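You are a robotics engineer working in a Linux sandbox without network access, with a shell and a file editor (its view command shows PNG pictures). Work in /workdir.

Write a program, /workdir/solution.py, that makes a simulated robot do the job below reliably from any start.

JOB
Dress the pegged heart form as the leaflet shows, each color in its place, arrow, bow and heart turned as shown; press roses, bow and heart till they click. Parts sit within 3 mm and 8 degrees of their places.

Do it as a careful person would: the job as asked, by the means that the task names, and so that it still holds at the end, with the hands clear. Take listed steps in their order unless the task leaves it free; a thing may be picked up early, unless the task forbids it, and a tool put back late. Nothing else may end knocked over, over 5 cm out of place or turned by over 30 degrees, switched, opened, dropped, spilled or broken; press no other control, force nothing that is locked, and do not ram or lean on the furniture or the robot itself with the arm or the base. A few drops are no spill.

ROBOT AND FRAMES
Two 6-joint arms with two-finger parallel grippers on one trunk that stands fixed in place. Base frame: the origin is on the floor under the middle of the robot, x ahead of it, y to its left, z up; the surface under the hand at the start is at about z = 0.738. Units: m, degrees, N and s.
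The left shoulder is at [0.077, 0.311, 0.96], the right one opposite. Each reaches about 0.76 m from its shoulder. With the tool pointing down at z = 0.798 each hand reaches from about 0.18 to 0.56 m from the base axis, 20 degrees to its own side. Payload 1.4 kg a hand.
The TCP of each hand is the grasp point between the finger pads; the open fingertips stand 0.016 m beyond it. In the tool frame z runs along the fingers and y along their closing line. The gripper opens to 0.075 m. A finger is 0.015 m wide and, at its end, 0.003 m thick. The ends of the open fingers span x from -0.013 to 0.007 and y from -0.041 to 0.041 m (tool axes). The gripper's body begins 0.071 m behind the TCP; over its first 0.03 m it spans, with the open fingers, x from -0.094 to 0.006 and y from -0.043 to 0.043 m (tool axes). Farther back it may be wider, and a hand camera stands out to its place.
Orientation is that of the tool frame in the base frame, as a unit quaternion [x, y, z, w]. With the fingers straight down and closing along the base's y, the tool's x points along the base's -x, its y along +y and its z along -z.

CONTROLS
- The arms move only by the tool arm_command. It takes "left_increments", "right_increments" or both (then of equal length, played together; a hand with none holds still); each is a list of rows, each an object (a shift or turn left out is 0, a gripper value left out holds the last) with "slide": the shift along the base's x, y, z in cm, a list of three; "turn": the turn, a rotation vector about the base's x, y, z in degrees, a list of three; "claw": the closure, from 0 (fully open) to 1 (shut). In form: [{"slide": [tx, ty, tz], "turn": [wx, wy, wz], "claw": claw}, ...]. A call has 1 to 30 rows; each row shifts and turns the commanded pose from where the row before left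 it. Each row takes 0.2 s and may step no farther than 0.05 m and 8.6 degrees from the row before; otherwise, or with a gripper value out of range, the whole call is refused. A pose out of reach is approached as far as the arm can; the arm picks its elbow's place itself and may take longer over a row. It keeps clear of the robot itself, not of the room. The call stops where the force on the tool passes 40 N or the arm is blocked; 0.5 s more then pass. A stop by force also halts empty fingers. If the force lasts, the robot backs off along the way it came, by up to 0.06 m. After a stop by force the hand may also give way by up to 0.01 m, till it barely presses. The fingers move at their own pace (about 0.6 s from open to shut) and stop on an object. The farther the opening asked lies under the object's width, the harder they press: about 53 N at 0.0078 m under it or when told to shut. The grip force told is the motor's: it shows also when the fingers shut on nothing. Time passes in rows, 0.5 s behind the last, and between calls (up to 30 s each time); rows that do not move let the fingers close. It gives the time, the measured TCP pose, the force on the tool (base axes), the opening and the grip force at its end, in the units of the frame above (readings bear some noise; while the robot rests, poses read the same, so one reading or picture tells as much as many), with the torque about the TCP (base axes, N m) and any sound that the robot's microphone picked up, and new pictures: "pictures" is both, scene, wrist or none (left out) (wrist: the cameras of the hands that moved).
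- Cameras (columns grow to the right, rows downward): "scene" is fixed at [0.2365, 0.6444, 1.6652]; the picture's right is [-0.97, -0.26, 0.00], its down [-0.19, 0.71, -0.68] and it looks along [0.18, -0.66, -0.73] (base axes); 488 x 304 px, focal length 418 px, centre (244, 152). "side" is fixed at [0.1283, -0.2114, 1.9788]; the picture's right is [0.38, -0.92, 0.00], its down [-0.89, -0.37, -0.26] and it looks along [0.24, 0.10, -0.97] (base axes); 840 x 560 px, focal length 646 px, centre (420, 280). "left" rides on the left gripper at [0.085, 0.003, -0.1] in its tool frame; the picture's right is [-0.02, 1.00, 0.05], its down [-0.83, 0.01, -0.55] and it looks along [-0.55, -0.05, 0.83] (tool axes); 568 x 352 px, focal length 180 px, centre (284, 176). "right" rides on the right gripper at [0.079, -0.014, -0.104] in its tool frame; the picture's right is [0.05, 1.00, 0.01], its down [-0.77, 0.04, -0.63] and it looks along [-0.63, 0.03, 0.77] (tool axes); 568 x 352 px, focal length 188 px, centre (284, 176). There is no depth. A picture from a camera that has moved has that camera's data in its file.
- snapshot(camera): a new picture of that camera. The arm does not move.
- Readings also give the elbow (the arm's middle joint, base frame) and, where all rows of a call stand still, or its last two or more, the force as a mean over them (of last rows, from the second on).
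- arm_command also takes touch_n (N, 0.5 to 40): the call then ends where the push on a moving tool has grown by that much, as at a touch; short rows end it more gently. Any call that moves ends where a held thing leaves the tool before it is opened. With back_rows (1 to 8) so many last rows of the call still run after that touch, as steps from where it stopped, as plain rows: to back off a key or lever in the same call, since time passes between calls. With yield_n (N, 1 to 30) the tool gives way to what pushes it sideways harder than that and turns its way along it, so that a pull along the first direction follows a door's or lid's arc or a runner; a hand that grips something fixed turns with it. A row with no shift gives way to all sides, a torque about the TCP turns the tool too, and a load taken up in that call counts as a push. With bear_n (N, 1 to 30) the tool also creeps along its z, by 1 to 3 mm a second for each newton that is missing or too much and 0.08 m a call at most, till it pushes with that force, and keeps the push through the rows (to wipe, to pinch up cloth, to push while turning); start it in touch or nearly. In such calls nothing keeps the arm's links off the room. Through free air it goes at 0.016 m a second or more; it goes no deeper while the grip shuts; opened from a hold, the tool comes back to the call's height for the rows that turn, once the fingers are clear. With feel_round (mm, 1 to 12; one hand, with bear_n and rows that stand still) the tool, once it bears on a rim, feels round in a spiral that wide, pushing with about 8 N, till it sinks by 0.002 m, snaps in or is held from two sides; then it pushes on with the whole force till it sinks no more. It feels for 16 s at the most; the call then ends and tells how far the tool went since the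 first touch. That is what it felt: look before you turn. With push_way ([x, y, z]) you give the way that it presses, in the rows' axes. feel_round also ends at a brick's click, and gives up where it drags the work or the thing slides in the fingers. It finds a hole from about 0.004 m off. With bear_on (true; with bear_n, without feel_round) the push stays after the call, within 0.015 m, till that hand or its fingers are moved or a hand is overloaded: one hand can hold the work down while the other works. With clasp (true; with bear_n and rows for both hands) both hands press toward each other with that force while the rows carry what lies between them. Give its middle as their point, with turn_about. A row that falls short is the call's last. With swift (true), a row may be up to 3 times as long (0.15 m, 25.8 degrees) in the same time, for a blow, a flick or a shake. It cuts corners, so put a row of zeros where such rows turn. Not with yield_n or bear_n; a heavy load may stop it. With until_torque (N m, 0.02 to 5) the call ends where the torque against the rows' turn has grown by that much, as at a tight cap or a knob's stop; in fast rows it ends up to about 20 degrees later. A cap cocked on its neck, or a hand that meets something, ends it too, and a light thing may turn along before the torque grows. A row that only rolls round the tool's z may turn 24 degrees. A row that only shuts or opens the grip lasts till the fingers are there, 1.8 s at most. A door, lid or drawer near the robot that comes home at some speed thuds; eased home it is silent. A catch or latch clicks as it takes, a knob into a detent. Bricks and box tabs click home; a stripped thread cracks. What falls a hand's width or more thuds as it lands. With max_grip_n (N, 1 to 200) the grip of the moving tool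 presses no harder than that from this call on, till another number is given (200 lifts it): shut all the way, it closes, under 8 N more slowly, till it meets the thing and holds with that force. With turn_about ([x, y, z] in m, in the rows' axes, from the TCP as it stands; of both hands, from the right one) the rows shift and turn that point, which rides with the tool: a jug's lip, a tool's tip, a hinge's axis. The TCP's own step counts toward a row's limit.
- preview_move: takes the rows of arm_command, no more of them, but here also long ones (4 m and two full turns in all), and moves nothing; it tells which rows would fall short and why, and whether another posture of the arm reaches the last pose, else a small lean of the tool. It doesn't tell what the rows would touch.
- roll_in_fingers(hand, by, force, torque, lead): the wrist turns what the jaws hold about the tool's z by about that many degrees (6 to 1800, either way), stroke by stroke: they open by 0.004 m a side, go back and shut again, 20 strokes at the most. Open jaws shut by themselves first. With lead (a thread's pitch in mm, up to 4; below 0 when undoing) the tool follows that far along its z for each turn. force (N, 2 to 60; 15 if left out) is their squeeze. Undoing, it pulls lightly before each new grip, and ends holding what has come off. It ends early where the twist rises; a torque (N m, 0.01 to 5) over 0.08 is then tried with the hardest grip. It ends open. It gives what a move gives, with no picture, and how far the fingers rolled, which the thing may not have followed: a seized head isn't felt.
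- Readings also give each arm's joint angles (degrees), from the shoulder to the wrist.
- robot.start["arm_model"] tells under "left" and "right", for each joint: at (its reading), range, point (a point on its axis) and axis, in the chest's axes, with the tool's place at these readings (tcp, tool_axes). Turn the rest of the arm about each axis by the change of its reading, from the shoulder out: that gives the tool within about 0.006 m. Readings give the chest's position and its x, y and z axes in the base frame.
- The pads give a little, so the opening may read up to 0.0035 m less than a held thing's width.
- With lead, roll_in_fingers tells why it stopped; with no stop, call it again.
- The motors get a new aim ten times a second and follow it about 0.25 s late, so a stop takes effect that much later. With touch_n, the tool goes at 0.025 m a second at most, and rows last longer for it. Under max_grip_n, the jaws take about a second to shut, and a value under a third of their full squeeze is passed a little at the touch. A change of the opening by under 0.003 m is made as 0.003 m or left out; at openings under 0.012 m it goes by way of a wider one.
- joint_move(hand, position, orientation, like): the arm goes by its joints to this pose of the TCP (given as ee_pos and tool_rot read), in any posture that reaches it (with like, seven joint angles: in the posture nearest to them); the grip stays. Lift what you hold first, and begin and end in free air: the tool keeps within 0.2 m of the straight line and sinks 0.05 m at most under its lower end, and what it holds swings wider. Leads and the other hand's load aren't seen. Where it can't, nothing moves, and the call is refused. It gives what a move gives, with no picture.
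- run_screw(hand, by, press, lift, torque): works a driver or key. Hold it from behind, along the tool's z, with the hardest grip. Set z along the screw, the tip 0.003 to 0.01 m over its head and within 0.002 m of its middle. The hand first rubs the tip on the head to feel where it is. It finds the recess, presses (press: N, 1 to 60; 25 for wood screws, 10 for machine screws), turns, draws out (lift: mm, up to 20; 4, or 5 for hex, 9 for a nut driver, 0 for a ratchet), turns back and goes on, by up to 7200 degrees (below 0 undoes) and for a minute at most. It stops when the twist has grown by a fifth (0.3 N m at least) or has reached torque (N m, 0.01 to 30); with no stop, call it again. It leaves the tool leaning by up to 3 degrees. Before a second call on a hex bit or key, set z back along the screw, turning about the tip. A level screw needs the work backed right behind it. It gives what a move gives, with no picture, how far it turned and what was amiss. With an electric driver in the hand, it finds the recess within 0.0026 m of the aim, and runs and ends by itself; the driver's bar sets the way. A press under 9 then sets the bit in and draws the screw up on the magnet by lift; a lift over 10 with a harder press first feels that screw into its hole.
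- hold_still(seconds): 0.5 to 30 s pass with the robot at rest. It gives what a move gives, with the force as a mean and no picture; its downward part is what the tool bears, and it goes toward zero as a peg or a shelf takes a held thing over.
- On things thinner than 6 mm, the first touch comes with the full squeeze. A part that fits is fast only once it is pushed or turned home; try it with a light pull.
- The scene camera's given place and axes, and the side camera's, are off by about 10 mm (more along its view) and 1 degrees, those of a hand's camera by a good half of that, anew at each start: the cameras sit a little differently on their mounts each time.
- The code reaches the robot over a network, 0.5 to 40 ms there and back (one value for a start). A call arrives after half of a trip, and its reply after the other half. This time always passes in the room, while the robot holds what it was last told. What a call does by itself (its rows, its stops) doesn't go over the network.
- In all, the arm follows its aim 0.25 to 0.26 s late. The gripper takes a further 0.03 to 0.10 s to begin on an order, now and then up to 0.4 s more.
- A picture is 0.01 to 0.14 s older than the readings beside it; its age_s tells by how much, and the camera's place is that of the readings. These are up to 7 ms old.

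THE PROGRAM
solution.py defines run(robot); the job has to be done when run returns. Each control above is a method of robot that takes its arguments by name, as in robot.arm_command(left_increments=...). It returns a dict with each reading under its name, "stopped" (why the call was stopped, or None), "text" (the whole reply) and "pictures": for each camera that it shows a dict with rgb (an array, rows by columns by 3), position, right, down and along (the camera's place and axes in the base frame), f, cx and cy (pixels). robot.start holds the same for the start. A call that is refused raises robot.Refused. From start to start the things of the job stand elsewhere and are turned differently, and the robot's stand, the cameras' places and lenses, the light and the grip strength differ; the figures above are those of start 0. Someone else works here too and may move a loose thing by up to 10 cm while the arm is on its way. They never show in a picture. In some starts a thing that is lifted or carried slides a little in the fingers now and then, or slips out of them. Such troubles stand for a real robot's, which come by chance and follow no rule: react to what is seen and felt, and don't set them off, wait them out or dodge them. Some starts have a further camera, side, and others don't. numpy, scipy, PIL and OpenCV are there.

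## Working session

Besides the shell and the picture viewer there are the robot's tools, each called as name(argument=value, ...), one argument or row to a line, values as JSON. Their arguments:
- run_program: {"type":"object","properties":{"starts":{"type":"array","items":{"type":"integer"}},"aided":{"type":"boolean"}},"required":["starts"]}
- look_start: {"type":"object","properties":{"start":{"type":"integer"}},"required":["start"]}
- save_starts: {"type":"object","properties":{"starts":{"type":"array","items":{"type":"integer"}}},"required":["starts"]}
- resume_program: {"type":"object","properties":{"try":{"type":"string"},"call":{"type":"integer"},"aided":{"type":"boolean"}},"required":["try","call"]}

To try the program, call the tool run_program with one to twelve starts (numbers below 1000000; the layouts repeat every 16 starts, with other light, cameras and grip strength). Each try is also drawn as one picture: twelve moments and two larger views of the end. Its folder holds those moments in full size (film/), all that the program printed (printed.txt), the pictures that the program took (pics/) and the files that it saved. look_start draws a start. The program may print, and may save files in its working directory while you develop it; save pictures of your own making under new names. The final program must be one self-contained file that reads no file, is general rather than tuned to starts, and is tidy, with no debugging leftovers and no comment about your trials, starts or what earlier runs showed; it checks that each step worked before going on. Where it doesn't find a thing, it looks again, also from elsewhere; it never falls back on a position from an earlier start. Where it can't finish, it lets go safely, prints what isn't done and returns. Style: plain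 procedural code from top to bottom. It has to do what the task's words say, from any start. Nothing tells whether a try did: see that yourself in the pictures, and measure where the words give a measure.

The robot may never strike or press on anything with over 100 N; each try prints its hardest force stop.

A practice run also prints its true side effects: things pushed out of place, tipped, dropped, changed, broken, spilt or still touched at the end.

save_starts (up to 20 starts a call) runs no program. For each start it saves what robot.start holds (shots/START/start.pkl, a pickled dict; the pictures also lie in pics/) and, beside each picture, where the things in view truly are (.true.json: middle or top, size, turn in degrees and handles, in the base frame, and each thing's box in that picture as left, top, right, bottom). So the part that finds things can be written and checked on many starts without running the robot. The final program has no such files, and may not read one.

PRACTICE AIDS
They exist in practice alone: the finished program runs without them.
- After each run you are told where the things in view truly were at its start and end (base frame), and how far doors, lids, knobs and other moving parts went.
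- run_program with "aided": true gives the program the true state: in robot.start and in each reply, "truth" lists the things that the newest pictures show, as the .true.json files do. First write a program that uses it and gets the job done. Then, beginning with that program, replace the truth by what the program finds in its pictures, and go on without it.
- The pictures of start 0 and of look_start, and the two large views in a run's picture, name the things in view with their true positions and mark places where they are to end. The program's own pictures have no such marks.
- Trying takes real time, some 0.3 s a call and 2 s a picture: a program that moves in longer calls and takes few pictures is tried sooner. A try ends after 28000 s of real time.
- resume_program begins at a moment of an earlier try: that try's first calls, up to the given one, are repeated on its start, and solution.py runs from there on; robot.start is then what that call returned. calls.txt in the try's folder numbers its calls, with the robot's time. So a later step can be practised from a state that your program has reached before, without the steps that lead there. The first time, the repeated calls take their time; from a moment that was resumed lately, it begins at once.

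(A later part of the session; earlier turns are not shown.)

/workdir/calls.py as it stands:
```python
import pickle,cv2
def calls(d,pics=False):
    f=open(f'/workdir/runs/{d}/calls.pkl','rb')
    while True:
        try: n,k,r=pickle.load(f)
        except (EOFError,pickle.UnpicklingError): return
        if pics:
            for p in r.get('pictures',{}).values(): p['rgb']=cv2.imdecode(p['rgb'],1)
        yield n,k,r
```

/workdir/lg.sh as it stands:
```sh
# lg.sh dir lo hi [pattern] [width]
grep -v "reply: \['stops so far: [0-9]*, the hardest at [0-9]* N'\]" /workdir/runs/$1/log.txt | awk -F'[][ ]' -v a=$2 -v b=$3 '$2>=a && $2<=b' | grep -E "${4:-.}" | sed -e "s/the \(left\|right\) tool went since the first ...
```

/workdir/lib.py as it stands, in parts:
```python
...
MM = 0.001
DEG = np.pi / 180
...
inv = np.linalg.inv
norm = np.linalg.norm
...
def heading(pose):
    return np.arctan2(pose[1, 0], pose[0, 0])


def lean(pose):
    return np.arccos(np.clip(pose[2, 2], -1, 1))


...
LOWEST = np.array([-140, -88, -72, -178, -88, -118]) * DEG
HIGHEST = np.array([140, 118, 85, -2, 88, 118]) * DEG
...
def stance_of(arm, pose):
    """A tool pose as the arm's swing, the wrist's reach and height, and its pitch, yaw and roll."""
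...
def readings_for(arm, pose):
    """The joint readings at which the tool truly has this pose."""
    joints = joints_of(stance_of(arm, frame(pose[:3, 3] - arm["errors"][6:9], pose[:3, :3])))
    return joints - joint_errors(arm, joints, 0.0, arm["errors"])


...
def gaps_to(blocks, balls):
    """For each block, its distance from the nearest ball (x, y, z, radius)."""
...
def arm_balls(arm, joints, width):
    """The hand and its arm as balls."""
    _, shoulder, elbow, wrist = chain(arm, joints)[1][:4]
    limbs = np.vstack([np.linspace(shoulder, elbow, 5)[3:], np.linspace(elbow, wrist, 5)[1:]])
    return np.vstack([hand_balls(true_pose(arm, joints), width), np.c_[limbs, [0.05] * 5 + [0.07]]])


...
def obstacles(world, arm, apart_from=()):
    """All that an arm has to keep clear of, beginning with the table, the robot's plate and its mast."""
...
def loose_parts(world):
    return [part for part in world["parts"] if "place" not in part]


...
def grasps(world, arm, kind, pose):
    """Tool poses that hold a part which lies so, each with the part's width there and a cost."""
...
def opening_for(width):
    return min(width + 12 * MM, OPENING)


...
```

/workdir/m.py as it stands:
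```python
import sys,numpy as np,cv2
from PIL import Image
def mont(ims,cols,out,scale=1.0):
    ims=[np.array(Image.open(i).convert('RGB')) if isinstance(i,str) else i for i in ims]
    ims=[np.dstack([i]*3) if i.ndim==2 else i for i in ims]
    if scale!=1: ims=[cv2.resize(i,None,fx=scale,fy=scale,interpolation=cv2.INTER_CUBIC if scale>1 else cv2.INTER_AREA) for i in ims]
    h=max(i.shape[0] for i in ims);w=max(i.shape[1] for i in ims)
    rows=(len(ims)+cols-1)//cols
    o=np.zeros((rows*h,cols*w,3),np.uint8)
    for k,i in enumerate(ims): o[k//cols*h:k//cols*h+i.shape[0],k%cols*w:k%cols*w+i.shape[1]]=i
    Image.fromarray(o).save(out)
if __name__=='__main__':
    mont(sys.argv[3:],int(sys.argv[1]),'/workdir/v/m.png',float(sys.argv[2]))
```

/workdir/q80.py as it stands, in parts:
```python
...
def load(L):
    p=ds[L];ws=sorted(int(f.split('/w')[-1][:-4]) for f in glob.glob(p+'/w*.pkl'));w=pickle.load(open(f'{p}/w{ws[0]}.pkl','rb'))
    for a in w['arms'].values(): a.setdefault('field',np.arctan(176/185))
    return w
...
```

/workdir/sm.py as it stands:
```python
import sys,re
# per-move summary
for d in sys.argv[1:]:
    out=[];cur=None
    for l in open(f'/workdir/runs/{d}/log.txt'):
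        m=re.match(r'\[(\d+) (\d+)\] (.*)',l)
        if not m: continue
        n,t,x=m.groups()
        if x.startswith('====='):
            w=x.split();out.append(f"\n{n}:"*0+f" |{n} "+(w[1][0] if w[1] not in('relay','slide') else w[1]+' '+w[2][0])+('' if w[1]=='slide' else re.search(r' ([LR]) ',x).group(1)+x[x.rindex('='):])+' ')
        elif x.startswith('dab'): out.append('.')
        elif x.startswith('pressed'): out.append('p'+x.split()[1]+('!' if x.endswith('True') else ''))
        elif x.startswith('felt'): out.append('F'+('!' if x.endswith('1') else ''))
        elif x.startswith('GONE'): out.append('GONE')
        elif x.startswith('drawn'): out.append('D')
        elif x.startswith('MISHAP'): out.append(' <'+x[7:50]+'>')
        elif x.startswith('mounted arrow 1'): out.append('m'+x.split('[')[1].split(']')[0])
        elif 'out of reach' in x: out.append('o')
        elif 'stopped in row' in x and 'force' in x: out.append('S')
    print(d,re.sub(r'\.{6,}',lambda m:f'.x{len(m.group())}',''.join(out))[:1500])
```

View /workdir/runs/036_start4001/film.png

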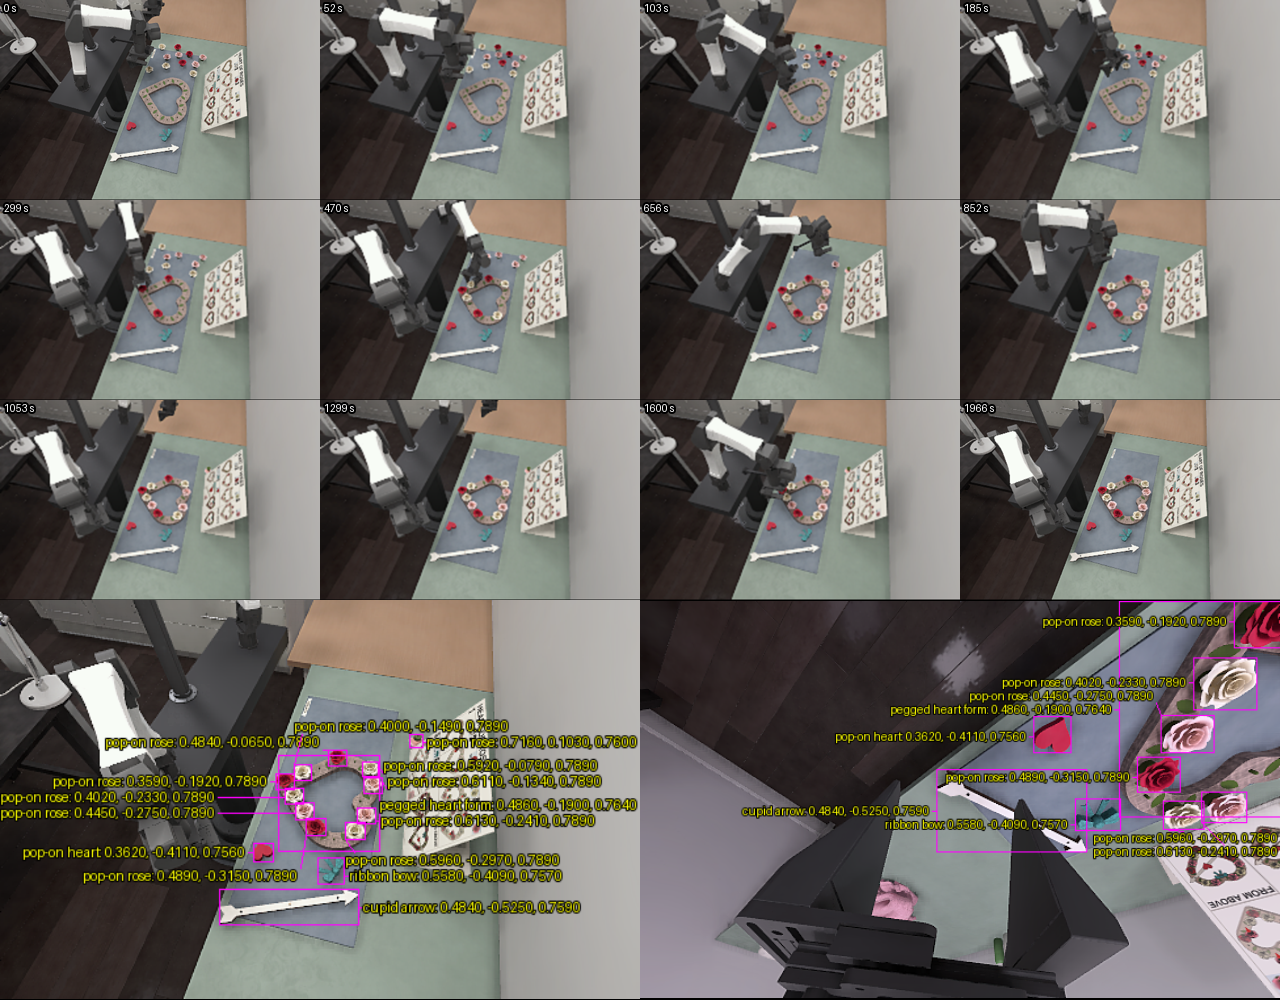

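```bash
cd /workdir && cat src/60_plan.py
```

```text
# ---------------------------------------------------------------- choosing grasps

# Ways to grip the flat parts: the point between the fingers (mm), the fingertips' height, the hand's heading
# in the part's frame, the part's width there, and a cost.
GRIPS = {"heart": [((0, 0), 4, 0, 45, 5), ((-6.2, 3.3), 4, 44.4, 44, 0), ((6.2, 3.3), 4, -44.4, 44, 0),
                   ((0, 9), 4, 90, 51, 0.8)],
         "bow": [((0, 0), 6.5, 0, 21, 0), ((0, 0), 6.5, 15, 21, 0.4), ((0, 0), 6.5, -15, 21, 0.4),
                 ((24.7, -3.5), 6, -32, 20, 2.5), ((-24.7, -3.5), 6, 32, 20, 2.5)],
         "arrow": [((x, 0), 3.5, 0, 16.4, 0) for x in (0, 25, -25, 45, -45, 65, -65)],
         "form": [((a + b) / 2, -15, np.arctan2(*(b - a)[::-1]) / DEG, 2 * HALF_BAND, 0)
                  for a, b in zip(PEGS[[1, 2, 3, 4, 9, 10, 11, 12]], PEGS[[2, 3, 4, 5, 10, 11, 12, 13]])]}
# Banked sideways, the hand reaches farther.
BANKS = {"form": (0,), "heart": (0,), "bow": (0, 15, -15, 20, -20), "arrow": (0, 9, -9)}


def yaws_at(arm, point):
    """The ways that the hand can face over a point."""
    return (np.round(bearing(arm, point) / (15 * DEG)) + np.arange(-7, 8)) * 15 * DEG


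def grasps(world, arm, kind, pose):
    """Tool poses that hold a part which lies so, each with the part's width there and a cost."""
    size = world["scale"] * MM
    if kind != "rose":
        for ((x, y), tip, yaw, width, cost), back, tilt, bank in itertools.product(
                GRIPS[kind], (0, 180), np.arange(-20, 46, 5) * DEG, np.array(BANKS[kind]) * DEG):
            height = tip * MM + 7 * MM * abs(np.sin(tilt)) + width * size / 2 * abs(bank)
            turn, untilted = tool_turn((yaw + back) * DEG, tilt, bank), tool_turn((yaw + back) * DEG, 0, bank)
            tool = pose @ frame([x * size, y * size, height] - untilted[:, 2] * 15 * MM * np.cos(tilt), turn)
            yield tool, width * size, cost + ((tilt / DEG - 5) / 30) ** 2 + abs(bank / DEG) / 1.5
        return
    point = carry(pose, UP * BLOOM_HEIGHT * size)
    ground = part_balls("rose", pose, world["scale"])[:, 2].min()
    facings = [(yaw, BLOOM_WIDTH, 0) for yaw in yaws_at(arm, point)]
    if np.sin(lean(pose)) > 0.2:    # a lying rose can be righted only if it lies along the fingers
        along = np.arctan2(pose[1, 2], pose[0, 2])
        facings = [(yaw, 58, 8) for yaw, _, _ in facings] + [(along + turn, BLOOM_WIDTH, 0) for turn in (0, np.pi)]
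    for (yaw, width, cost), tilt in itertools.product(facings, np.array([-38, *range(-30, 46, 5), 48]) * DEG):
        tool = frame(point + [np.clip(PLATE_FRONT + 0.02 - point[0], 0, 4 * MM), 0, 0], tool_turn(yaw, tilt))
        tool = tool @ frame([0, 0, -6 * MM * (tilt > 42 * DEG)])
        sunk = max(ground + 4 * MM - carry(tool, FINGER[FINGER[:, 2] > 0, :3])[:, 2].min(), 0)
        away = np.array([-0.55 * np.sin(tilt), 0, -1])    # this keeps the bloom's middle between the pads' edges
        yield tool @ frame(away * sunk / (tool[2, :3] @ away)), width * size, cost


def opening_for(width):
    return min(width + 12 * MM, OPENING)


def best_opening(world, arm, part, tool, width):
    """The opening that leaves the fingers the most room, both inside and outside."""
    blocks = np.delete(obstacles(world, arm, (part, *world["arms"].values())), PLATE_BLOCK, 0)
    joints = readings_for(arm, tool)

    def crowding(opening):
        gaps = np.r_[(opening - width) / 2, gaps_to(blocks, arm_balls(arm, joints, opening)[:2 * len(FINGER)])]
        return np.exp(-gaps / (4 * MM)).sum() + 2 * opening
    return min(np.linspace(opening_for(width), OPENING, 12), key=crowding)


def withdrawn(tool, height):
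    """The tool pose lifted; close to the robot's base plate, also moved away from that, along the fingers' pads."""
    away = unit(np.cross(tool[:3, 1], UP)) * np.sign(tool[1, 1]) * (tool[0, 3] < PLATE_FRONT + 0.035)
    return frame((UP + away) * height) @ tool


def awkwardness(arm, blocks, tool, width):
    """The cost of coming down to a tool pose; infinite where the arm can't."""
    joints = readings_for(arm, tool)
    room = np.minimum(joints - LOWEST, HIGHEST - joints) - np.array([2, 2, 2, 4, 4, 4]) * DEG
    if room.min() < 0:
        return np.inf
    balls = arm_balls(arm, joints, opening_for(width))
    gaps = gaps_to(blocks, balls)
    near, lifts = blocks[gaps < 0.06], [(withdrawn(tool, height) - tool)[:, 3] for height in (0.012, 0.025, 0.04)]
    # The robot itself keeps the hand off its plate, as if the fingers were wide open.
    wide = hand_balls(chain(arm, joints)[0], OPENING)
    gaps[PLATE_BLOCK] = min(gaps[PLATE_BLOCK], gaps_to([blocks[PLATE_BLOCK]], wide)[0] - 1.5 * MM)
    # All but the fingertips keep above the board's height, wherever they are.
    rear = balls[balls[:, 3] > 0]
    gaps[TABLE_BLOCK] = min(gaps[TABLE_BLOCK], gaps_to([blocks[TABLE_BLOCK]], rear)[0] - BOARD_THICKNESS)
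    if gaps.min() < 1 * MM or min(gaps_to(near, balls + lift).min() for lift in lifts) < 1 * MM:
        return np.inf
    failures = sum(np.exp(-norm(between(tool, pose) / np.repeat([0.04, 20 * DEG], 3)) ** 2) for pose in arm["failures"])
    # A stretched elbow counts most, as the arm then can't be steered finely.
    return (3 * np.exp(-gaps / (4 * MM)).sum() + 2 * failures + np.exp(-room / (10 * DEG)) @ [1, 1, 12, 1, 1, 1]
            + 0.3 * (joints[5] / (90 * DEG)) ** 2 + (joints[4] / (40 * DEG)) ** 2)


def holds(world, arm, part, pose):
    """The ways for an arm to pick up a part that lies so, cheapest first: cost, tool pose, width."""
    blocks, best = obstacles(world, arm, (part, *world["arms"].values())), {}
    for index, (tool, width, cost) in enumerate(grasps(world, arm, part["kind"], pose)):
        cost += awkwardness(arm, blocks, tool, width)
        key = tuple(np.round(pose[:3, 2] @ tool[:3, :3] * 20)) if part["kind"] == "rose" else index
        if cost < best.get(key, (np.inf,))[0]:
            best[key] = cost, tool, width
    return sorted(best.values(), key=lambda hold: hold[0])


def setting(arm, blocks, kind, grip, width, target):
    """The best way to bring a held part to a target: the cost, and the part's pose, which for a rose may be turned."""
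    targets = [target]
    if kind == "rose":
        ahead = heading(target @ inv(grip)) + np.pi
        targets = [nudged(target, np.r_[0, 0, 0, 0, 0, yaw - ahead]) for yaw in yaws_at(arm, target[:3, 3])]
    return min(((awkwardness(arm, blocks, each @ inv(grip), width), each) for each in targets), key=lambda way: way[0])


def slant_of(grip):
    """The hand's tilt at which a rose that it holds so is upright."""
    return np.arctan2(-grip[0, 2], -grip[2, 2])


def grip_on(kind, tool, pose):
    """How a part that lies so will sit in the fingers; a flat one turns its sides square to them."""
    grip = inv(tool) @ pose
    if kind in ("rose", "bow"):
        return grip
    pivot, turn = 10 * MM * UP, rotation_of(np.cross(grip[:3, 2], unit(grip[:3, 2] * [1, 0, 1])))
    return frame(pivot, turn) @ frame(-pivot) @ grip


def handicap(world, arm, kind, grip):
    """The cost of seating a part that is held so: the camera has to look down on it and see a rose's socket under the
    bloom or both ends of the arrow, and a bow stays level only between level fingers."""
    slant = slant_of(grip) / DEG
    if kind == "rose":
        if not 3 < slant < 50:
            return np.inf
        return ((slant - 22) / (18 if slant > 22 else 10)) ** 2 + max(slant - 38, 0) / 4
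    if kind == "arrow":
        _, down, along = carry(inv(arm["mount"]) @ grip, layers(ARROW_HOLES, ARROW_TOP) * world["scale"] * MM).T
        margin = arm["field"] - np.abs(np.arctan2(down, along)).max()
        return ((grip[0, 3] + 0.045) / 0.04) ** 2 + 8 * ramp(margin, 9 * DEG, 0) ** 2 + (min(slant - 2, 0) / 6) ** 2
    return 40 * abs(grip[1, 2]) + max(slant - 30, 0) / 4


def direct_move(world, part, pose, target):
    """The best way for one arm to take a part from a pose to its place, or None."""
    moves = []
    for arm in world["arms"].values() if lean(pose) < 15 * DEG else ():
        blocks = obstacles(world, arm, (part, *world["arms"].values()))
        for cost, tool, width in holds(world, arm, part, pose):
            grip = grip_on(part["kind"], tool, pose)
            cost += handicap(world, arm, part["kind"], grip)
            if cost < min([move["cost"] for move in moves], default=np.inf):
                extra, goal = setting(arm, blocks, part["kind"], grip, width, target)
                if extra < np.inf:
                    moves.append(dict(cost=cost + extra, arm=arm, part=part, hold=inv(pose) @ tool, width=width,
                                      goal=goal))
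    return min(moves, key=lambda move: move["cost"], default=None)


def free_spots(world, part):
    """Level poses on the board or the table with room round them for this part, in random order."""
    kind, chance = part["kind"], world["chance"]
    blocks = np.delete(obstacles(world, world["arms"]["left"], (part, *world["arms"].values())), TABLE_BLOCK, 0)
    low, high = world["board outline"].min(0) - 0.12, world["board outline"].max(0) + 0.12
    for point in layers(chance.uniform(low, high, (12000, 2)), 0):
        pose = frame(point + ground_height(world, point) * UP, spin(2, chance.uniform(0, 2 * np.pi)))
        balls = part_balls(kind, pose, world["scale"])
        rim = cv2.convexHull(np.float32(balls[:, :2]))[:, 0]
        on_board = depth_in(world["board outline"], point) > (0.035 if kind == "rose" else 0.05)
        beside = all(depth_in(world["board outline"], corner) < -0.012 for corner in rim)
        on_table = all(depth_in(world["table outline"], corner) > 0.05 for corner in rim)
        if (on_board or beside) and on_table and gaps_to(blocks, balls).min() > 0.022:
            yield pose


def laying(world, arm, blocks, part, grip, width, spot):
    """The best way to set a held part down at a spot: the cost, its pose when let go, and that in which it will lie.

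    A rose is set upright, one that is upset turned far enough to tip onto its side, or else it is laid as it lay."""
    if part["kind"] != "rose":
        return awkwardness(arm, blocks, spot @ inv(grip), width), spot, spot
    upset, slant = lean(part["pose"]) > 115 * DEG, slant_of(grip)
    pose = resting(world, "rose", spot[:3, 3], (spot @ part["pose"])[:3, :3])
    ways = [(awkwardness(arm, blocks, raised(pose, 2 * MM) @ inv(grip), width) + 12, pose, pose)]
    tilts = np.sign(slant) * (np.array([48, 42, 36, 30]) * DEG if upset else abs(slant) - np.array([0, 6]) * DEG)
    for tilt, turn in itertools.product(tilts, np.arange(-100, 101, 25) * DEG):
        pose = resting(world, "rose", spot[:3, 3], tool_turn(bearing(arm, spot[:3, 3]) + turn, tilt) @ grip[:3, :3])
        if lean(pose) < (103 if upset else 12) * DEG:
            cost = awkwardness(arm, blocks, raised(pose, 2 * MM) @ inv(grip), width)
            cost += (lean(pose) / (80 * DEG)) ** 6 if upset else lean(pose) / (4 * DEG)
            tipped = spin(2, np.arctan2(pose[1, 2], pose[0, 2])) @ spin(1, 62 * DEG)
            ways.append((cost, pose, resting(world, "rose", spot[:3, 3], tipped) if upset else spot))
    return min(ways, key=lambda way: way[0])


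def onward_cost(world, part, pose, target):
    """How hard it will be to go on with a part that lies so."""
    if lean(pose) > 15 * DEG:
        return min([cost + (slant_of(inv(tool) @ pose) / (30 * DEG)) ** 2 for arm in world["arms"].values()
                    for cost, tool, _ in holds(world, arm, part, pose)], default=np.inf)
    move = direct_move(world, part, pose, target)
    if move:
        return move["cost"]
    off = between(pose, target)
    return 30 + 30 * norm(off[:3]) + 10 * abs(off[5]) * (part["kind"] != "rose")


def relay_move(world, part, target):
    """The best way to put a part down where it can be taken better, or None."""
    pose, takings, moves = part["pose"], [], []
    for arm in world["arms"].values():
        blocks = obstacles(world, arm, (part, *world["arms"].values()))
        takings += [(cost, arm, blocks, tool, width) for cost, tool, width in holds(world, arm, part, pose)[:25]]
    for spot in itertools.islice(free_spots(world, part), 250 if takings else 0):
        best = dict(cost=np.inf)
        for cost, arm, blocks, tool, width in sorted(takings, key=lambda taking: taking[0]):
            if cost + 1 < best["cost"] and norm((spot[:3, 3] - arm["base"])[:2]) < 0.66:
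                extra, goal, rest = laying(world, arm, blocks, part, grip_on(part["kind"], tool, pose), width, spot)
                if cost + extra < best["cost"]:
                    best = dict(cost=cost + extra, arm=arm, part=part, hold=inv(pose) @ tool, width=width,
                                goal=goal, rest=rest)
        least = min([move["cost"] for move in moves], default=np.inf)
        if best["cost"] < np.inf:
            best["cost"] += 2 * norm(spot[:3, 3] - part["pose"][:3, 3])
            best["cost"] += onward_cost(world, part, best["rest"], target) if best["cost"] < least else 0
            moves.append(best)
        if len(moves) > max(20, 4 * least):
            break
    return min([move for move in moves if move["cost"] < np.inf], key=lambda move: move["cost"], default=None)


def place_of(world, spot):
    return frame(np.array(spot[:3]) * world["scale"] * MM, spin(2, spot[3]))


def least_cost(world, part, seating=False):
    """The cost of the best hold on a part, for picking it up or for seating it."""
    return min([cost + (handicap(world, arm, part["kind"], inv(tool) @ part["pose"]) if seating else 0)
                for arm in world["arms"].values() for cost, tool, _ in holds(world, arm, part, part["pose"])] + [100])


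def hardship(world, enough=np.inf):
    """How hard it is to reach the worst place on the form, or the loose part that the dressed form hems in most."""
    parts = [dict(kind=name.split()[-1], pose=world["form"] @ place_of(world, spot)) for name, spot in STEPS]
    dressed, bare = dict(world, parts=parts[:-3]), dict(world, parts=[], form=raised(world["form"], 1))
    places = (least_cost(dict(world, parts=parts[:i]), parts[i], True) for i in reversed(range(len(parts))))
    neighbours = (3 + least_cost(dressed, part) - least_cost(bare, part) for part in world["parts"]
                  if min(norm(part["pose"][:3, 3] - each["pose"][:3, 3]) for each in parts) < 0.18)
    worst = 0
    for cost in itertools.chain(places, neighbours):
        if (worst := max(worst, cost)) > enough:
            break
    return worst


def form_slide(world):
    """The best way to slide the form a little, where that eases the job: arm, hold and motion; or None."""
    best, moves = hardship(world) - 1, []
    things, shifts = world["furniture"] + part_blocks(world, world["parts"]), circle(0.032, count=12)
    for turn, shift in itertools.product((0, 18, -18), shifts) if best > 4.2 else ():
        halfway, form = (nudged(world["form"], share * np.r_[shift, 0, 0, 0, turn * DEG]) for share in (0.5, 1))
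        after, motion = dict(world, form=form), form @ inv(world["form"])
        room = min(gaps_to(things, part_balls("form", pose, world["scale"])).min() for pose in (halfway, form))
        bother = abs(turn) / 20 + np.exp(-room / 0.02)
        if room > 0.012 and best - bother > 3 and (cost := hardship(after, best - bother) + bother) < best:
            for arm in world["arms"].values():
                blocks = obstacles(after, arm, world["arms"].values())
                for extra, tool, width in holds(world, arm, dict(kind="form"), world["form"]):
                    if (extra := extra + awkwardness(arm, blocks, motion @ tool, width)) < 8:
                        best = cost
                        moves.append((3 * cost + extra, arm, inv(world["form"]) @ tool, motion))
    return min(moves, key=lambda move: move[0])[1:] if moves else None
```

```bash
cd /workdir && python3 sm.py 036_start4001 | cut -c1-200 | head -30; ./lg.sh 036_start4001 346 440 'GONE|=====|MISHAP|found|part' 200 | head -30
cat > q92.py <<'E'
import pickle,sys
from lib import *
np.set_printoptions(precision=3,suppress=True,linewidth=200)
w=pickle.load(open(sys.argv[1],'rb'))
for p in loose_parts(w): print(p['name'],p['pose'][:3,3],lean(p['pose'])/DEG)
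for b in w['furniture']:
    c=inv(np.vstack([b[:12].reshape(3,4),[0,0,0,1]]));print('furn',c[:3,3],heading(c)/DEG,b[12:])
part=[p for p in loose_parts(w) if p['kind']=='rose'][0]
for a in w['arms'].values():
    print(a['name'],a['base'],norm((part['pose'][:3,3]-a['base'])[:2]),a['errors'][:6]/DEG,a['errors'][6:9])
    B=obstacles(w,a,(part,*w['arms'].values()));R=[]
    for tool,width,cost in grasps(w,a,'rose',part['pose']):
        j=readings_for(a,tool);room=np.minimum(j-LOWEST,HIGHEST-j)/DEG
        st=stance_of(a,tool)
        g=gaps_to(B,arm_balls(a,j,opening_for(width)))
        R.append((np.hypot(st[1],st[2]),np.degrees(np.arcsin(-tool[2,0])),room,g.min()/MM,g.argmin()))
    for r in sorted(R,key=lambda r:r[0])[:6]: print(r)
E
python3 q92.py runs/036_start4001/w384.pkl
```

```text
036_start4001  |90 rR=2.4 ...p12! |112 rL=1.2 ...p12! |139 rL=1.4 .p12! |159 cR=0.7 ...p12! |184 cR=1.1 .p12! |201 cR=1.9 ..p19! |223 cL=5.0 .....p12! |252 pR=1.6 ..p12! |290 pR=5.6 ...p12! |311 relay
[346 703] found cream rose [72.11 8.87 78.03] 180 180 1.3363
[346 703] ===== relay pink rose [63.33 10.28] L tilt48>48 roll3>-1 =1.2 [43.52 3.47] 0.0
[361 741] ===== pink rose [43.53 3.79] R tilt20>20 roll4>-30 =0.6
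[384 786] MISHAP no way to take the pink rose
[436 874] found arrow [ 47.65 -53.77 74.91] 24 0 0.8208
[436 874] found bow [ 56.45 -42.31 74.91] -108 0 0.6038
[436 874] found heart [ 35.72 -41.54 74.91] -141 0 0.76
[436 874] found cream rose [72.23 9.03 78.03] 180 180 1.2224
arrow [ 0.475 -0.538  0.749] 0.0
bow [ 0.568 -0.423  0.749] 0.0
heart [ 0.356 -0.415  0.749] 0.0
pink rose [0.721 0.089 0.78 ] 180.0
furn [ 0.87  -0.14   0.838] -86.23484936591578 [0.215 0.1   0.15  0.   ]
left [0.06 0.3  0.96] 0.693937533930243 [-0.567 -0.902  0.012 -4.825 -1.264  0.173] [-0.008 -0.     0.004]
(np.float64(0.5180914631575694), np.float64(48.00000000000001), array([122.634,  27.217,  -4.834,  56.034,  84.556, 116.21 ]), np.float64(-5.461984678545112), np.int64(3))
(np.float64(0.5214048656780261), np.float64(48.00000000000001), array([125.132,  27.314,  -4.832,  55.038,  78.487, 107.964]), np.float64(4.010240331482867), np.int64(3))
(np.float64(0.5251570597305482), np.float64(48.00000000000001), array([120.18 ,  27.41 ,  -4.83 ,  54.021,  71.726, 104.209]), np.float64(-2.6629742012313495), np.int64(3))
(np.float64(0.5287804923991147), np.float64(45.0), array([122.673,  28.072,  -4.829,  52.169,  84.69 , 116.126]), np.float64(2.2268224439215), np.int64(3))
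(np.float64(0.5318935567783502), np.float64(45.0), array([124.942,  28.155,  -4.827,  51.206,  79.148, 107.554]), np.float64(4.1513784655259345), np.int64(0))
(np.float64(0.5350725935450299), np.float64(48.00000000000001), array([127.415,  27.691,  -4.823,  50.906,  66.165,  95.256]), np.float64(4.357709966467005), np.int64(0))
right [ 0.06 -0.3   0.96] 0.7669346695833104 [-0.733 -1.28  -0.015  2.509 -1.93  -2.106] [ 0.008  0.    -0.003]
(np.float64(0.5909198770798955), np.float64(48.00000000000001), array([108.386,  27.76 ,  -4.516,  62.802,  86.724, 116.483]), np.float64(1.9014940575290893), np.int64(17))
(np.float64(0.5956949332328968), np.float64(48.00000000000001), array([110.652,  27.868,  -4.515,  61.502,  73.99 , 104.763]), np.float64(-6.0625557828637895), np.int64(30))
(np.float64(0.5963283476897542), np.float64(48.00000000000001), array([106.131,  27.892,  -4.515,  61.204,  76.579, 107.745]), np.float64(3.963771458860843), np.int64(0))
(np.float64(0.6016219586809984), np.float64(45.0), array([108.397,  28.516,  -4.514,  59.025,  86.684, 116.509]), np.float64(3.1210220279880296), np.int64(0))
(np.float64(0.6061125975812452), np.float64(45.0), array([110.458,  28.609,  -4.512,  57.765,  74.719, 104.291]), np.float64(-4.3107943958121755), np.int64(30))
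(np.float64(0.6067082971816772), np.float64(45.0), array([106.345,  28.63 ,  -4.512,  57.476,  77.386, 107.225]), np.float64(2.8899612749698766), np.int64(0))
```

```bash
cd /workdir && ./lg.sh 036_start4001 85 92 'found' 200; ./lg.sh 036_start4001 220 347 'GONE|=====|MISHAP|found|sight|reply' 200 | cut -c1-170| head -50; cat q16.py; cat src/55_find.py
```

```text
[90 165] found arrow [ 47.54 -53.79 74.91] 23 0 0.82
[90 165] found bow [ 56.81 -42.25 74.91] -110 0 0.6794
[90 165] found heart [ 35.59 -41.48 74.91] -140 0 0.806
[90 165] found red rose [48.03 24.41 74.04] 0 0 0.8718
[90 165] found red rose [57.3 18.8 74.91] 0 0 0.7953
[90 165] found red rose [54.36 9.54 74.91] 0 0 0.9333
[90 165] found cream rose [37.51 21.09 74.91] 0 0 0.9591
[90 165] found cream rose [34.63 -1.74 74.91] 0 0 0.9979
[90 165] found cream rose [44.53 4.21 74.91] 0 0 1.0396
[90 165] found cream rose [43.2 12.11 74.91] 0 0 0.9982
[90 165] found cream rose [53.13 15.32 75.98] 164 62 0.9792
[90 165] found cream rose [62.95 2.23 74.91] 0 0 1.2138
[90 165] found cream rose [67.14 18.66 74.04] 0 0 0.9651
[90 165] found cream rose [63.33 10.28 74.91] 0 0 0.9751
[220 428] reply: ['heard: snap']
[223 432] ===== cream rose [62.95 2.23] L tilt40>40 roll-4>-52 =5.0
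[227 443] sight [-3.83 3.01 -0.77] 1.3117 [-5.65 4.12 1.48 0.18] 0.5455
[228 445] sight [0.49 0.64 0.03] 1.3616 [ 1.45 -0.49 -1.65 0.76] 0.566
[230 448] sight [ 0.18 -1.25 2.34] 1.3858 [ 0.12 -1.68 1.44 0.59] 0.4717
[249 482] reply: ['heard: snap']
[252 487] ===== pink rose [43.2 12.11] R tilt30>30 roll-2>41 =1.6
[256 501] sight [3.37 3.89 0.6 ] 1.106 [0.54 0.76 4.97 1.26] 0.5619
[257 503] sight [-2.43 2.14 -0.07] 1.2025 [-2.93 1.94 0.83 -2.27] 0.7273
[258 505] sight [ 0.81 -0.84 -0.08] 1.2311 [ 1.02 -0.55 0.04 -1.14] 0.6818
[271 528] reply: ['heard: snap']
[290 570] found cream rose [50.84 16.13 74.91] 0 0 1.0099
[290 570] ===== pink rose [50.84 16.13] R tilt40>40 roll1>-59 =5.6
[292 575] sight [0.22 5.37 0.62] 1.2609 [-4.29 0.93 4.77 -1.04] 0.672
[293 577] sight [-0.23 0.75 0.4 ] 1.2599 [-0.75 0.6 0.82 -2.09] 0.648
[295 580] sight [ 0.57 -0.8 -0.44] 1.2683 [-0.12 -1.01 -0.23 -2.55] 0.6899
[308 605] reply: ['heard: snap']
[311 609] ===== relay pink rose [67.14 18.66] L tilt48>48 roll-4>-1 =1.4 [44.82 3.43] 0.0
[315 628] sight [ 0.12 -3.95 0.3 ] -0.7033 [0. 0. 0. 0.] 0.0
[315 628] GONE ['pink rose']
[330 661] found cream rose [72.01 8.92 78.03] 180 180 1.3279
[346 703] found cream rose [72.11 8.87 78.03] 180 180 1.3363
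[346 703] ===== relay pink rose [63.33 10.28] L tilt48>48 roll3>-1 =1.2 [43.52 3.47] 0.0
import sys
from calls import *
from m import mont
d=sys.argv[1];want=[int(x) for x in sys.argv[2:]];ims=[]
for i,(n,k,r) in enumerate(calls(d)):
    if i in want:
        for p in r['pictures'].values():
            im=cv2.imdecode(p['rgb'],1)[::-1,::-1].copy();cv2.putText(im,str(i),(5,20),0,.6,(255,255,0));ims.append(im)
    if i>max(want): break
mont(ims,min(3,len(ims)),'v/m.png')


# ---------------------------------------------------------------- searching the table

CELL, CORNER, CELLS = 2.5 * MM, np.array([-0.05, -1.05]), (420, 760)


def top_view(views, names, height):
    """Maps of materials on a level plane, blended from all pictures; steep and near ones count most."""
    sums = np.zeros((len(names) + 1, *CELLS[::-1]), np.float32)
    for view in views:
        size = view["free"].shape[::-1]
        lens = np.array([[view["f"], 0, view["centre"][0]], [0, view["f"], view["centre"][1]], [0, 0, 1]])
        warp = lens @ inv(view["camera"])[:3] @ [[CELL, 0, CORNER[0]], [0, CELL, CORNER[1]], [0, 0, height], [0, 0, 1]]
        steep = -unit(rays(view, np.dstack(np.meshgrid(*np.linspace(0, size, 30).T))))[..., 2]
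        worth = (steep - 0.3).clip(0) ** 2 / (view["camera"][2, 3] - height)
        weight = view["free"] * cv2.resize(np.float32(worth), size)
        sums += [cv2.warpPerspective(image, warp, CELLS, flags=cv2.INTER_LINEAR | cv2.WARP_INVERSE_MAP)
                 for image in [weight] + [weight * material(view, name) for name in names]]
    return sums[1:] / (sums[0] + 0.01)


def footprint(outlines, corner=CORNER, cells=CELLS, margin=0.0):
    """Mask of convex outlines, seen from above."""
    mask = np.ones(cells[::-1], np.uint8)
    for outline in outlines:
        cv2.fillConvexPoly(mask, cv2.convexHull(np.int32(np.round((outline[:, :2] - corner) / CELL * 8))), 0, shift=3)
    return cv2.distanceTransform(mask, cv2.DIST_L2, 3) <= margin / CELL


def match_outline(image, outlines, yaws, gap, rim):
    """For each cell, how much more the image shows inside a shape than in a rim round it, and at which yaw."""
    half = int((norm(np.vstack(outlines)[:, :2], axis=1).max() + gap + rim) / CELL) + 1
    scores, turns = np.full(image.shape, -1.0, np.float32), np.zeros(image.shape)
    for yaw in yaws:
        inside, near, far = (footprint([outline @ spin(2, yaw).T for outline in outlines], -half * CELL,
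                                       (2 * half + 1,) * 2, margin) for margin in (0, gap, gap + rim))
        score = cv2.filter2D(image, -1, np.float32(inside / inside.sum() - (far ^ near) / (far ^ near).sum()))
        turns[score > scores] = yaw
        scores = np.maximum(score, scores)
    return scores, turns


def peaks(scores, turns, count, apart):
    """The best matches that lie apart from each other: score and pose on the floor."""
    for _ in range(count):
        _, score, _, cell = cv2.minMaxLoc(scores)
        yield score, frame([*(CORNER + np.array(cell) * CELL), 0], spin(2, turns[cell[::-1]]))
        cv2.circle(scores, cell, int(apart / CELL), -1, -1)


def form_footprint(world, margin):
    return footprint([carry(world["form"], BAND * world["scale"] * MM)], margin=margin)


def region_round_form(world, image):
    """The convex outline of the area that a map shows round the form."""
    area, form = cv2.morphologyEx(np.uint8(image > 0.5), cv2.MORPH_OPEN, np.ones((5, 5))), form_footprint(world, 0)
    labels = cv2.connectedComponents(cv2.dilate(area | form, np.ones((15, 15))))[1]
    cells = np.argwhere(area * (labels == labels[form][0]))[:, ::-1]
    return cv2.convexHull(np.float32(cells * CELL + CORNER))[:, 0]


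def map_room(world, views):
    """Finds the outlines of board and table, and the leaflet, which leans back behind the form."""
    board, ground = top_view(views, ["board"], world["board"])[0], top_view(views, ["ground"], world["table"])[0]
    world["board outline"] = cv2.boxPoints(cv2.minAreaRect(region_round_form(world, board)))
    world["table outline"] = region_round_form(world, ground)
    foot, yaws = box((-LEAFLET_WIDTH / 2, LEAFLET_WIDTH / 2), (0, 0.03), (0,)), np.arange(-40, 41, 2) * DEG
    scores, turns = match_outline(np.where(form_footprint(world, 0.015), 0, 1 - ground), [foot],
                                  heading(world["form"]) + yaws, 0, 0.02)
    scores *= footprint([carry(world["form"], box((-0.3, 0.3), (0.1, 0.4), (0,)))])
    world["leaflet"] = raised(next(peaks(scores, turns, 1, 0))[1], world["table"])
    middle = world["leaflet"] @ frame([0, 0, 0], spin(0, -LEAFLET_LEAN)) @ frame([0, 0.09, LEAFLET_HEIGHT / 2])
    world["furniture"] = [block(middle, [LEAFLET_WIDTH / 2 + 0.015, 0.1, LEAFLET_HEIGHT / 2])]


def ground_height(world, point):
    probe = np.r_[point[:2], world["board"] + MM, 0][None]
    if gaps_to(blocks_of("form", world["form"], world["scale"]), probe).min() < 0:
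        return world["form"][2, 3]
    return world["board" if depth_in(world["board outline"], point) > 0 else "table"]


def resting(world, kind, point, rotation):
    """The pose of a part that touches the ground, with its middle, or a rose with its bloom, over a point."""
    if kind == "arrow":
        return arrow_at_rest(world, frame(point, spin(2, heading(rotation))))
    lowest = min((corners @ rotation[2]).min() for _, corners in pieces_of(world, kind))
    foot = point - rotation[:, 2] * MIDDLES[kind] * world["scale"] * MM
    return frame([*foot[:2], ground_height(world, point) - lowest], rotation)


def arrow_at_rest(world, pose):
    """Sinks the arrow till its middle is lowest; across the board's edge it comes to lie aslant."""
    outline = np.vstack([corners for _, corners in pieces_of(world, "arrow")[:-2]]) * [1, 1, 0]
    heights = [ground_height(world, point) for point in carry(pose, outline)]
    slope_x, slope_y, height = linprog(UP, -(outline + UP), np.negative(heights), bounds=(None, None)).x
    return frame([*pose[:2, 3], height], pose[:3, :3] @ rotation_of([slope_y, -slope_x, 0]))


def best_views(views, point, count):
    """The nearest pictures that show a point freely."""
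    def distance(view):
        return norm(view["camera"][:3, 3] - point)
    around = layers(circle(0.02, count=6), 0) + point
    views = [view for view in views if sample(view["free"], project(view, around)[:, None]).mean() > 0.8]
    views.sort(key=distance)
    return [view for view in views[:count] if distance(view) < distance(views[0]) + 0.22]


def settle_rose(world, name, point, views):
    """Tells from pictures how the rose near a point lies: upright, on its bloom, or on its side."""
    def tried(point, yaw, tilt, reach):
        pose = resting(world, "rose", point, spin(2, yaw * DEG) @ spin(1, tilt * DEG))
        pose, _, gain = fit_colours(world, name, pose, views, reach)
        score = gain / (0.8 * BLOOM_WIDTH * size) ** 2 - ROSE_TILTS[tilt]
        score -= 0.3 * (tilt == 0 and lacks_socket(world, views, pose))
        return dict(score=score, yaw=yaw, tilt=tilt, pose=pose, point=carry(pose, UP * BLOOM_HEIGHT * size))

    def best(ways):
        return max(ways, key=lambda way: way["score"])
    size = world["scale"] * MM
    rough = [best(tried(point, yaw, tilt, 0.015) for yaw in (range(0, 360, 45) if tilt % 180 else [0]))
             for tilt in ROSE_TILTS]
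    fine = [best(tried(way["point"], way["yaw"] + turn, way["tilt"], 0.003)
                 for turn in (range(-24, 25, 8) if way["tilt"] % 180 else [0]))
            for way in rough if way["score"] > best(rough)["score"] - 0.15]
    note("rose", [(w["tilt"], round(w["score"], 2)) for w in rough + fine])  #D
    return best(fine)["pose"]


def candidates(world, views, name, count):
    """Poses at which the pictures show one of so many loose parts that look like this one, the surest first."""
    kind, size = name.split()[-1], world["scale"] * MM
    views = [hidden_by(world, view, world["parts"], 1) for view in views]
    if kind == "rose":
        images = [top_view(views, [MATERIALS[name], "socket"], world["board"] + height * size) for height in (6, 22)]
        images = [np.maximum(bloom, socket * ramp(cv2.blur(bloom, (15, 15)), 0.15, 0.35)) for bloom, socket in images]
        scores, turns = np.max([match_outline(image, [layers(circle(18), 0) * size], [0], 0.008, 0.01)
                                for image in images], 0)
    else:
        shown, step = {"arrow": ("white", 2), "bow": ("teal", 10), "heart": ("scarlet", 10)}[kind]
        scores, turns = match_outline(top_view(views, [shown], world["board"] + 9 * size)[0],
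                                      [corners for _, corners in pieces_of(world, kind)],
                                      np.arange(0, 180 if kind == "arrow" else 360, step) * DEG, 0.003, 0.01)
    taken = [carry(part["pose"], corners) for part in world["parts"] for _, corners in pieces_of(world, part["kind"])]
    taken.append(carry(world["leaflet"], box((-LEAFLET_WIDTH / 2, LEAFLET_WIDTH / 2), (0.005, 0.5), (0,))))
    scores *= (footprint([world["table outline"]], margin=0.01) & footprint([world["board outline"]], margin=0.3)
               & ~footprint(taken, margin=0.005))
    found = [dict(kind=kind, pose=resting(world, kind, pose[:3, 3], pose[:3, :3]))
             for score, pose in peaks(scores, turns, 12 if kind == "rose" else 3, 0.034) if score > 0.25]
    for guess in found:
        pose = guess["pose"]
        seen = best_views(views, middle_of(world, name, pose), 6)
        if kind == "rose":
            rivals = [other for other in found[:count] if other is not guess]
            seen = [hidden_by(world, view, rivals, 0) for view in seen]
            pose = settle_rose(world, name, pose[:3, 3], seen)
        else:
            starts = [pose @ frame([0, 0, 0], spin(2, turn * DEG))
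                      for turn in range(0, 360, 180 if kind == "arrow" else 30)]
            pose, _ = best_fit(fit_part(world, kind, start, seen, LYING[kind], (6, 4, 2, 1.5)) for start in starts)
            pose = resting(world, kind, pose[:3, 3], spin(2, heading(pose)))
        agreement = fit_colours(world, name, pose, seen, 0.003)[1]
        note("found", name, pose[:3, 3] * 100, round(heading(pose) / DEG), round(lean(pose) / DEG), agreement)  #D
        others, core = part_blocks(world, world["parts"]), np.r_[middle_of(world, name, pose), 5 * MM][None]
        if agreement > 0.1 and not (kind == "rose" and others and gaps_to(others, core).min() < 0):
            yield pose


def pinkness(world, views, pose):
    """The share of a pale bloom that is pink."""
    bloom = carry(pose, pieces_of(world, "rose")[1][1])
    masks = [(view, cover(view, [bloom]) * view["free"])
             for view in best_views(views, middle_of(world, "rose", pose), 5)]
    return np.median([(material(view, "pink") * mask).sum() / (1 + (material(view, "pale") * mask).sum())
                      for view, mask in masks])


def loose_parts(world):
    return [part for part in world["parts"] if "place" not in part]


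def forget(world, parts):
    world["parts"] = [part for part in world["parts"] if not any(part is each for each in parts)]


def lacking(world, name):
    return sum(step[0] == name for step in STEPS) - sum(part["name"] == name for part in world["parts"])


def find_parts(world, views):
    """Finds the parts whose whereabouts are not known."""
    for names in (["arrow"], ["bow"], ["heart"], ["red rose"], ["cream rose", "pink rose"]):
        poses = candidates(world, views, names[0], sum(lacking(world, name) for name in names))
        while any(lacking(world, name) for name in names) and (pose := next(poses, None)) is not None:
            name = names[int(len(names) > 1 and pinkness(world, views, pose) > 0.3)]
            len(names) > 1 and note("pinkness", pinkness(world, views, pose))  #D
            if lacking(world, name):
                world["parts"].append({"name": name, "kind": name.split()[-1], "pose": pose, "seen close": False})


def look_again(world, parts, *views):
    """Searches for these parts anew, in given pictures and in new ones from close by where the first of them was."""
    point = middle_of(world, parts[0]["name"], parts[0]["pose"])
    near = nearest_arm(world, point)
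    views = [*views, *study(world, near, point, 0.02, 4), *study(world, other_arm(world, near), point, 0.02, 2)]
    forget(world, parts)
    known = len(world["parts"])
    find_parts(world, views)
    for part in world["parts"][known:]:
        part["seen close"] = norm(part["pose"][:3, 3] - point) < 0.06


def find_form_again(world, views):
    """Corrects the form's pose, in case that it was moved."""
    size = world["scale"] * MM
    leaves = [layers(circle(1) * [14, 7] @ spin(2, slant * DEG)[:2, :2].T + [x, y], 0) * size for x, y, slant in LEAVES]
    scores, turns = match_outline(top_view(views, ["socket"], world["form"][2, 3])[0], leaves,
                                  heading(world["form"]) + np.arange(-45, 46, 1.5) * DEG, 0.003, 0.006)
    scores *= footprint([world["form"][None, :3, 3]], margin=0.15)
    score, pose = next(peaks(scores, turns, 1, 0))
    change = between(world["form"], pose)
    note("form again", score, show(change))  #D
    if score > 0.15 and (norm(change[:2]) > 5 * MM or abs(change[5]) > 2 * DEG):
        move_form(world, pose)


def move_form(world, pose):
    """Notes that the form, with all that is on it, has slid over the board to a pose."""
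    world["form"] = nudged(world["form"], between(world["form"], pose) * [1, 1, 0, 0, 0, 1])
    for part in world["parts"]:
        if "place" in part:
            part["pose"] = world["form"] @ part["place"]


def arrow_on_form(world, view, part, goal):
    """The pose of the arrow over its place; at either end it may lie on the peg's top."""
    view, spread = unhidden(world, view, part), np.array([0.3 * MM, 3 * MM, 4 * MM, 0.5 * DEG, 2 * DEG, 1.5 * DEG])
    starts = [goal @ frame(UP * (head + tail) / 2 * MM, spin(1, (tail - head) / norm(ARROW_RUN)))
              for head, tail in itertools.product((0, PEG_TOP), repeat=2)]
    return best_fit(fit_part(world, "arrow", start, [view], spread, (5, 3, 2, 1.5)) for start in starts)[0]


def arrow_miss(world, view, part):
    """How far the picture shows the worse end of the mounted arrow from its seat."""
    parts = [dict(kind="arrow", pose=part["pose"]) if each is part else each for each in world["parts"]]
    goal = fit_work(dict(world, parts=parts), view, world["form"], part["pose"])[0] @ part["place"]
    pose = arrow_on_form(world, view, part, goal)
    return norm(ends_of(world, part, pose) - ends_of(world, part, goal), axis=1).max()


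def is_astray(world, views, part):
    """Whether the pictures show that a mounted part is not in its place, or the arrow not down on both its pegs."""
    arrow, middle = part["kind"] == "arrow", middle_of(world, part["name"], part["pose"])
    views = best_views(views, middle, 4) or views * (arrow and len(views) == 1)
    misses = [arrow_miss(world, view, part) if arrow else 0 for view in views]
    _, agreement, area = fit_colours(world, part["name"], part["pose"], views, 0.006)
    note("mounted", part["name"], len(views), np.array(misses) / MM, agreement)  #D
    return area != 0 and (agreement < -0.1 or np.percentile(misses, 25) > 5 * MM)


def take_stock(world):
    """Looks over the whole table and finds the form and all loose parts anew."""
    views = survey(world)
    find_form_again(world, views)
    forget(world, loose_parts(world))
    forget(world, [part for part in world["parts"] if is_astray(world, views, part)])
    find_parts(world, views)
```

```bash
cd /workdir && rm -f v/m.png && python3 q16.py 036_start4001 227 315 318 320 322 324; ./lg.sh 036_start4001 329 331 . 260
```

```text
[330 661] rose [(0, np.float64(0.25)), (30, np.float64(0.36)), (62, np.float64(0.45)), (98, np.float64(0.75)), (148, np.float64(1.18)), (180, np.float64(1.24)), (148, np.float64(1.22)), (180, np.float64(1.22))]
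[330 661] found cream rose [72.01 8.92 78.03] 180 180 1.3279
[330 661] pinkness 0.994
```

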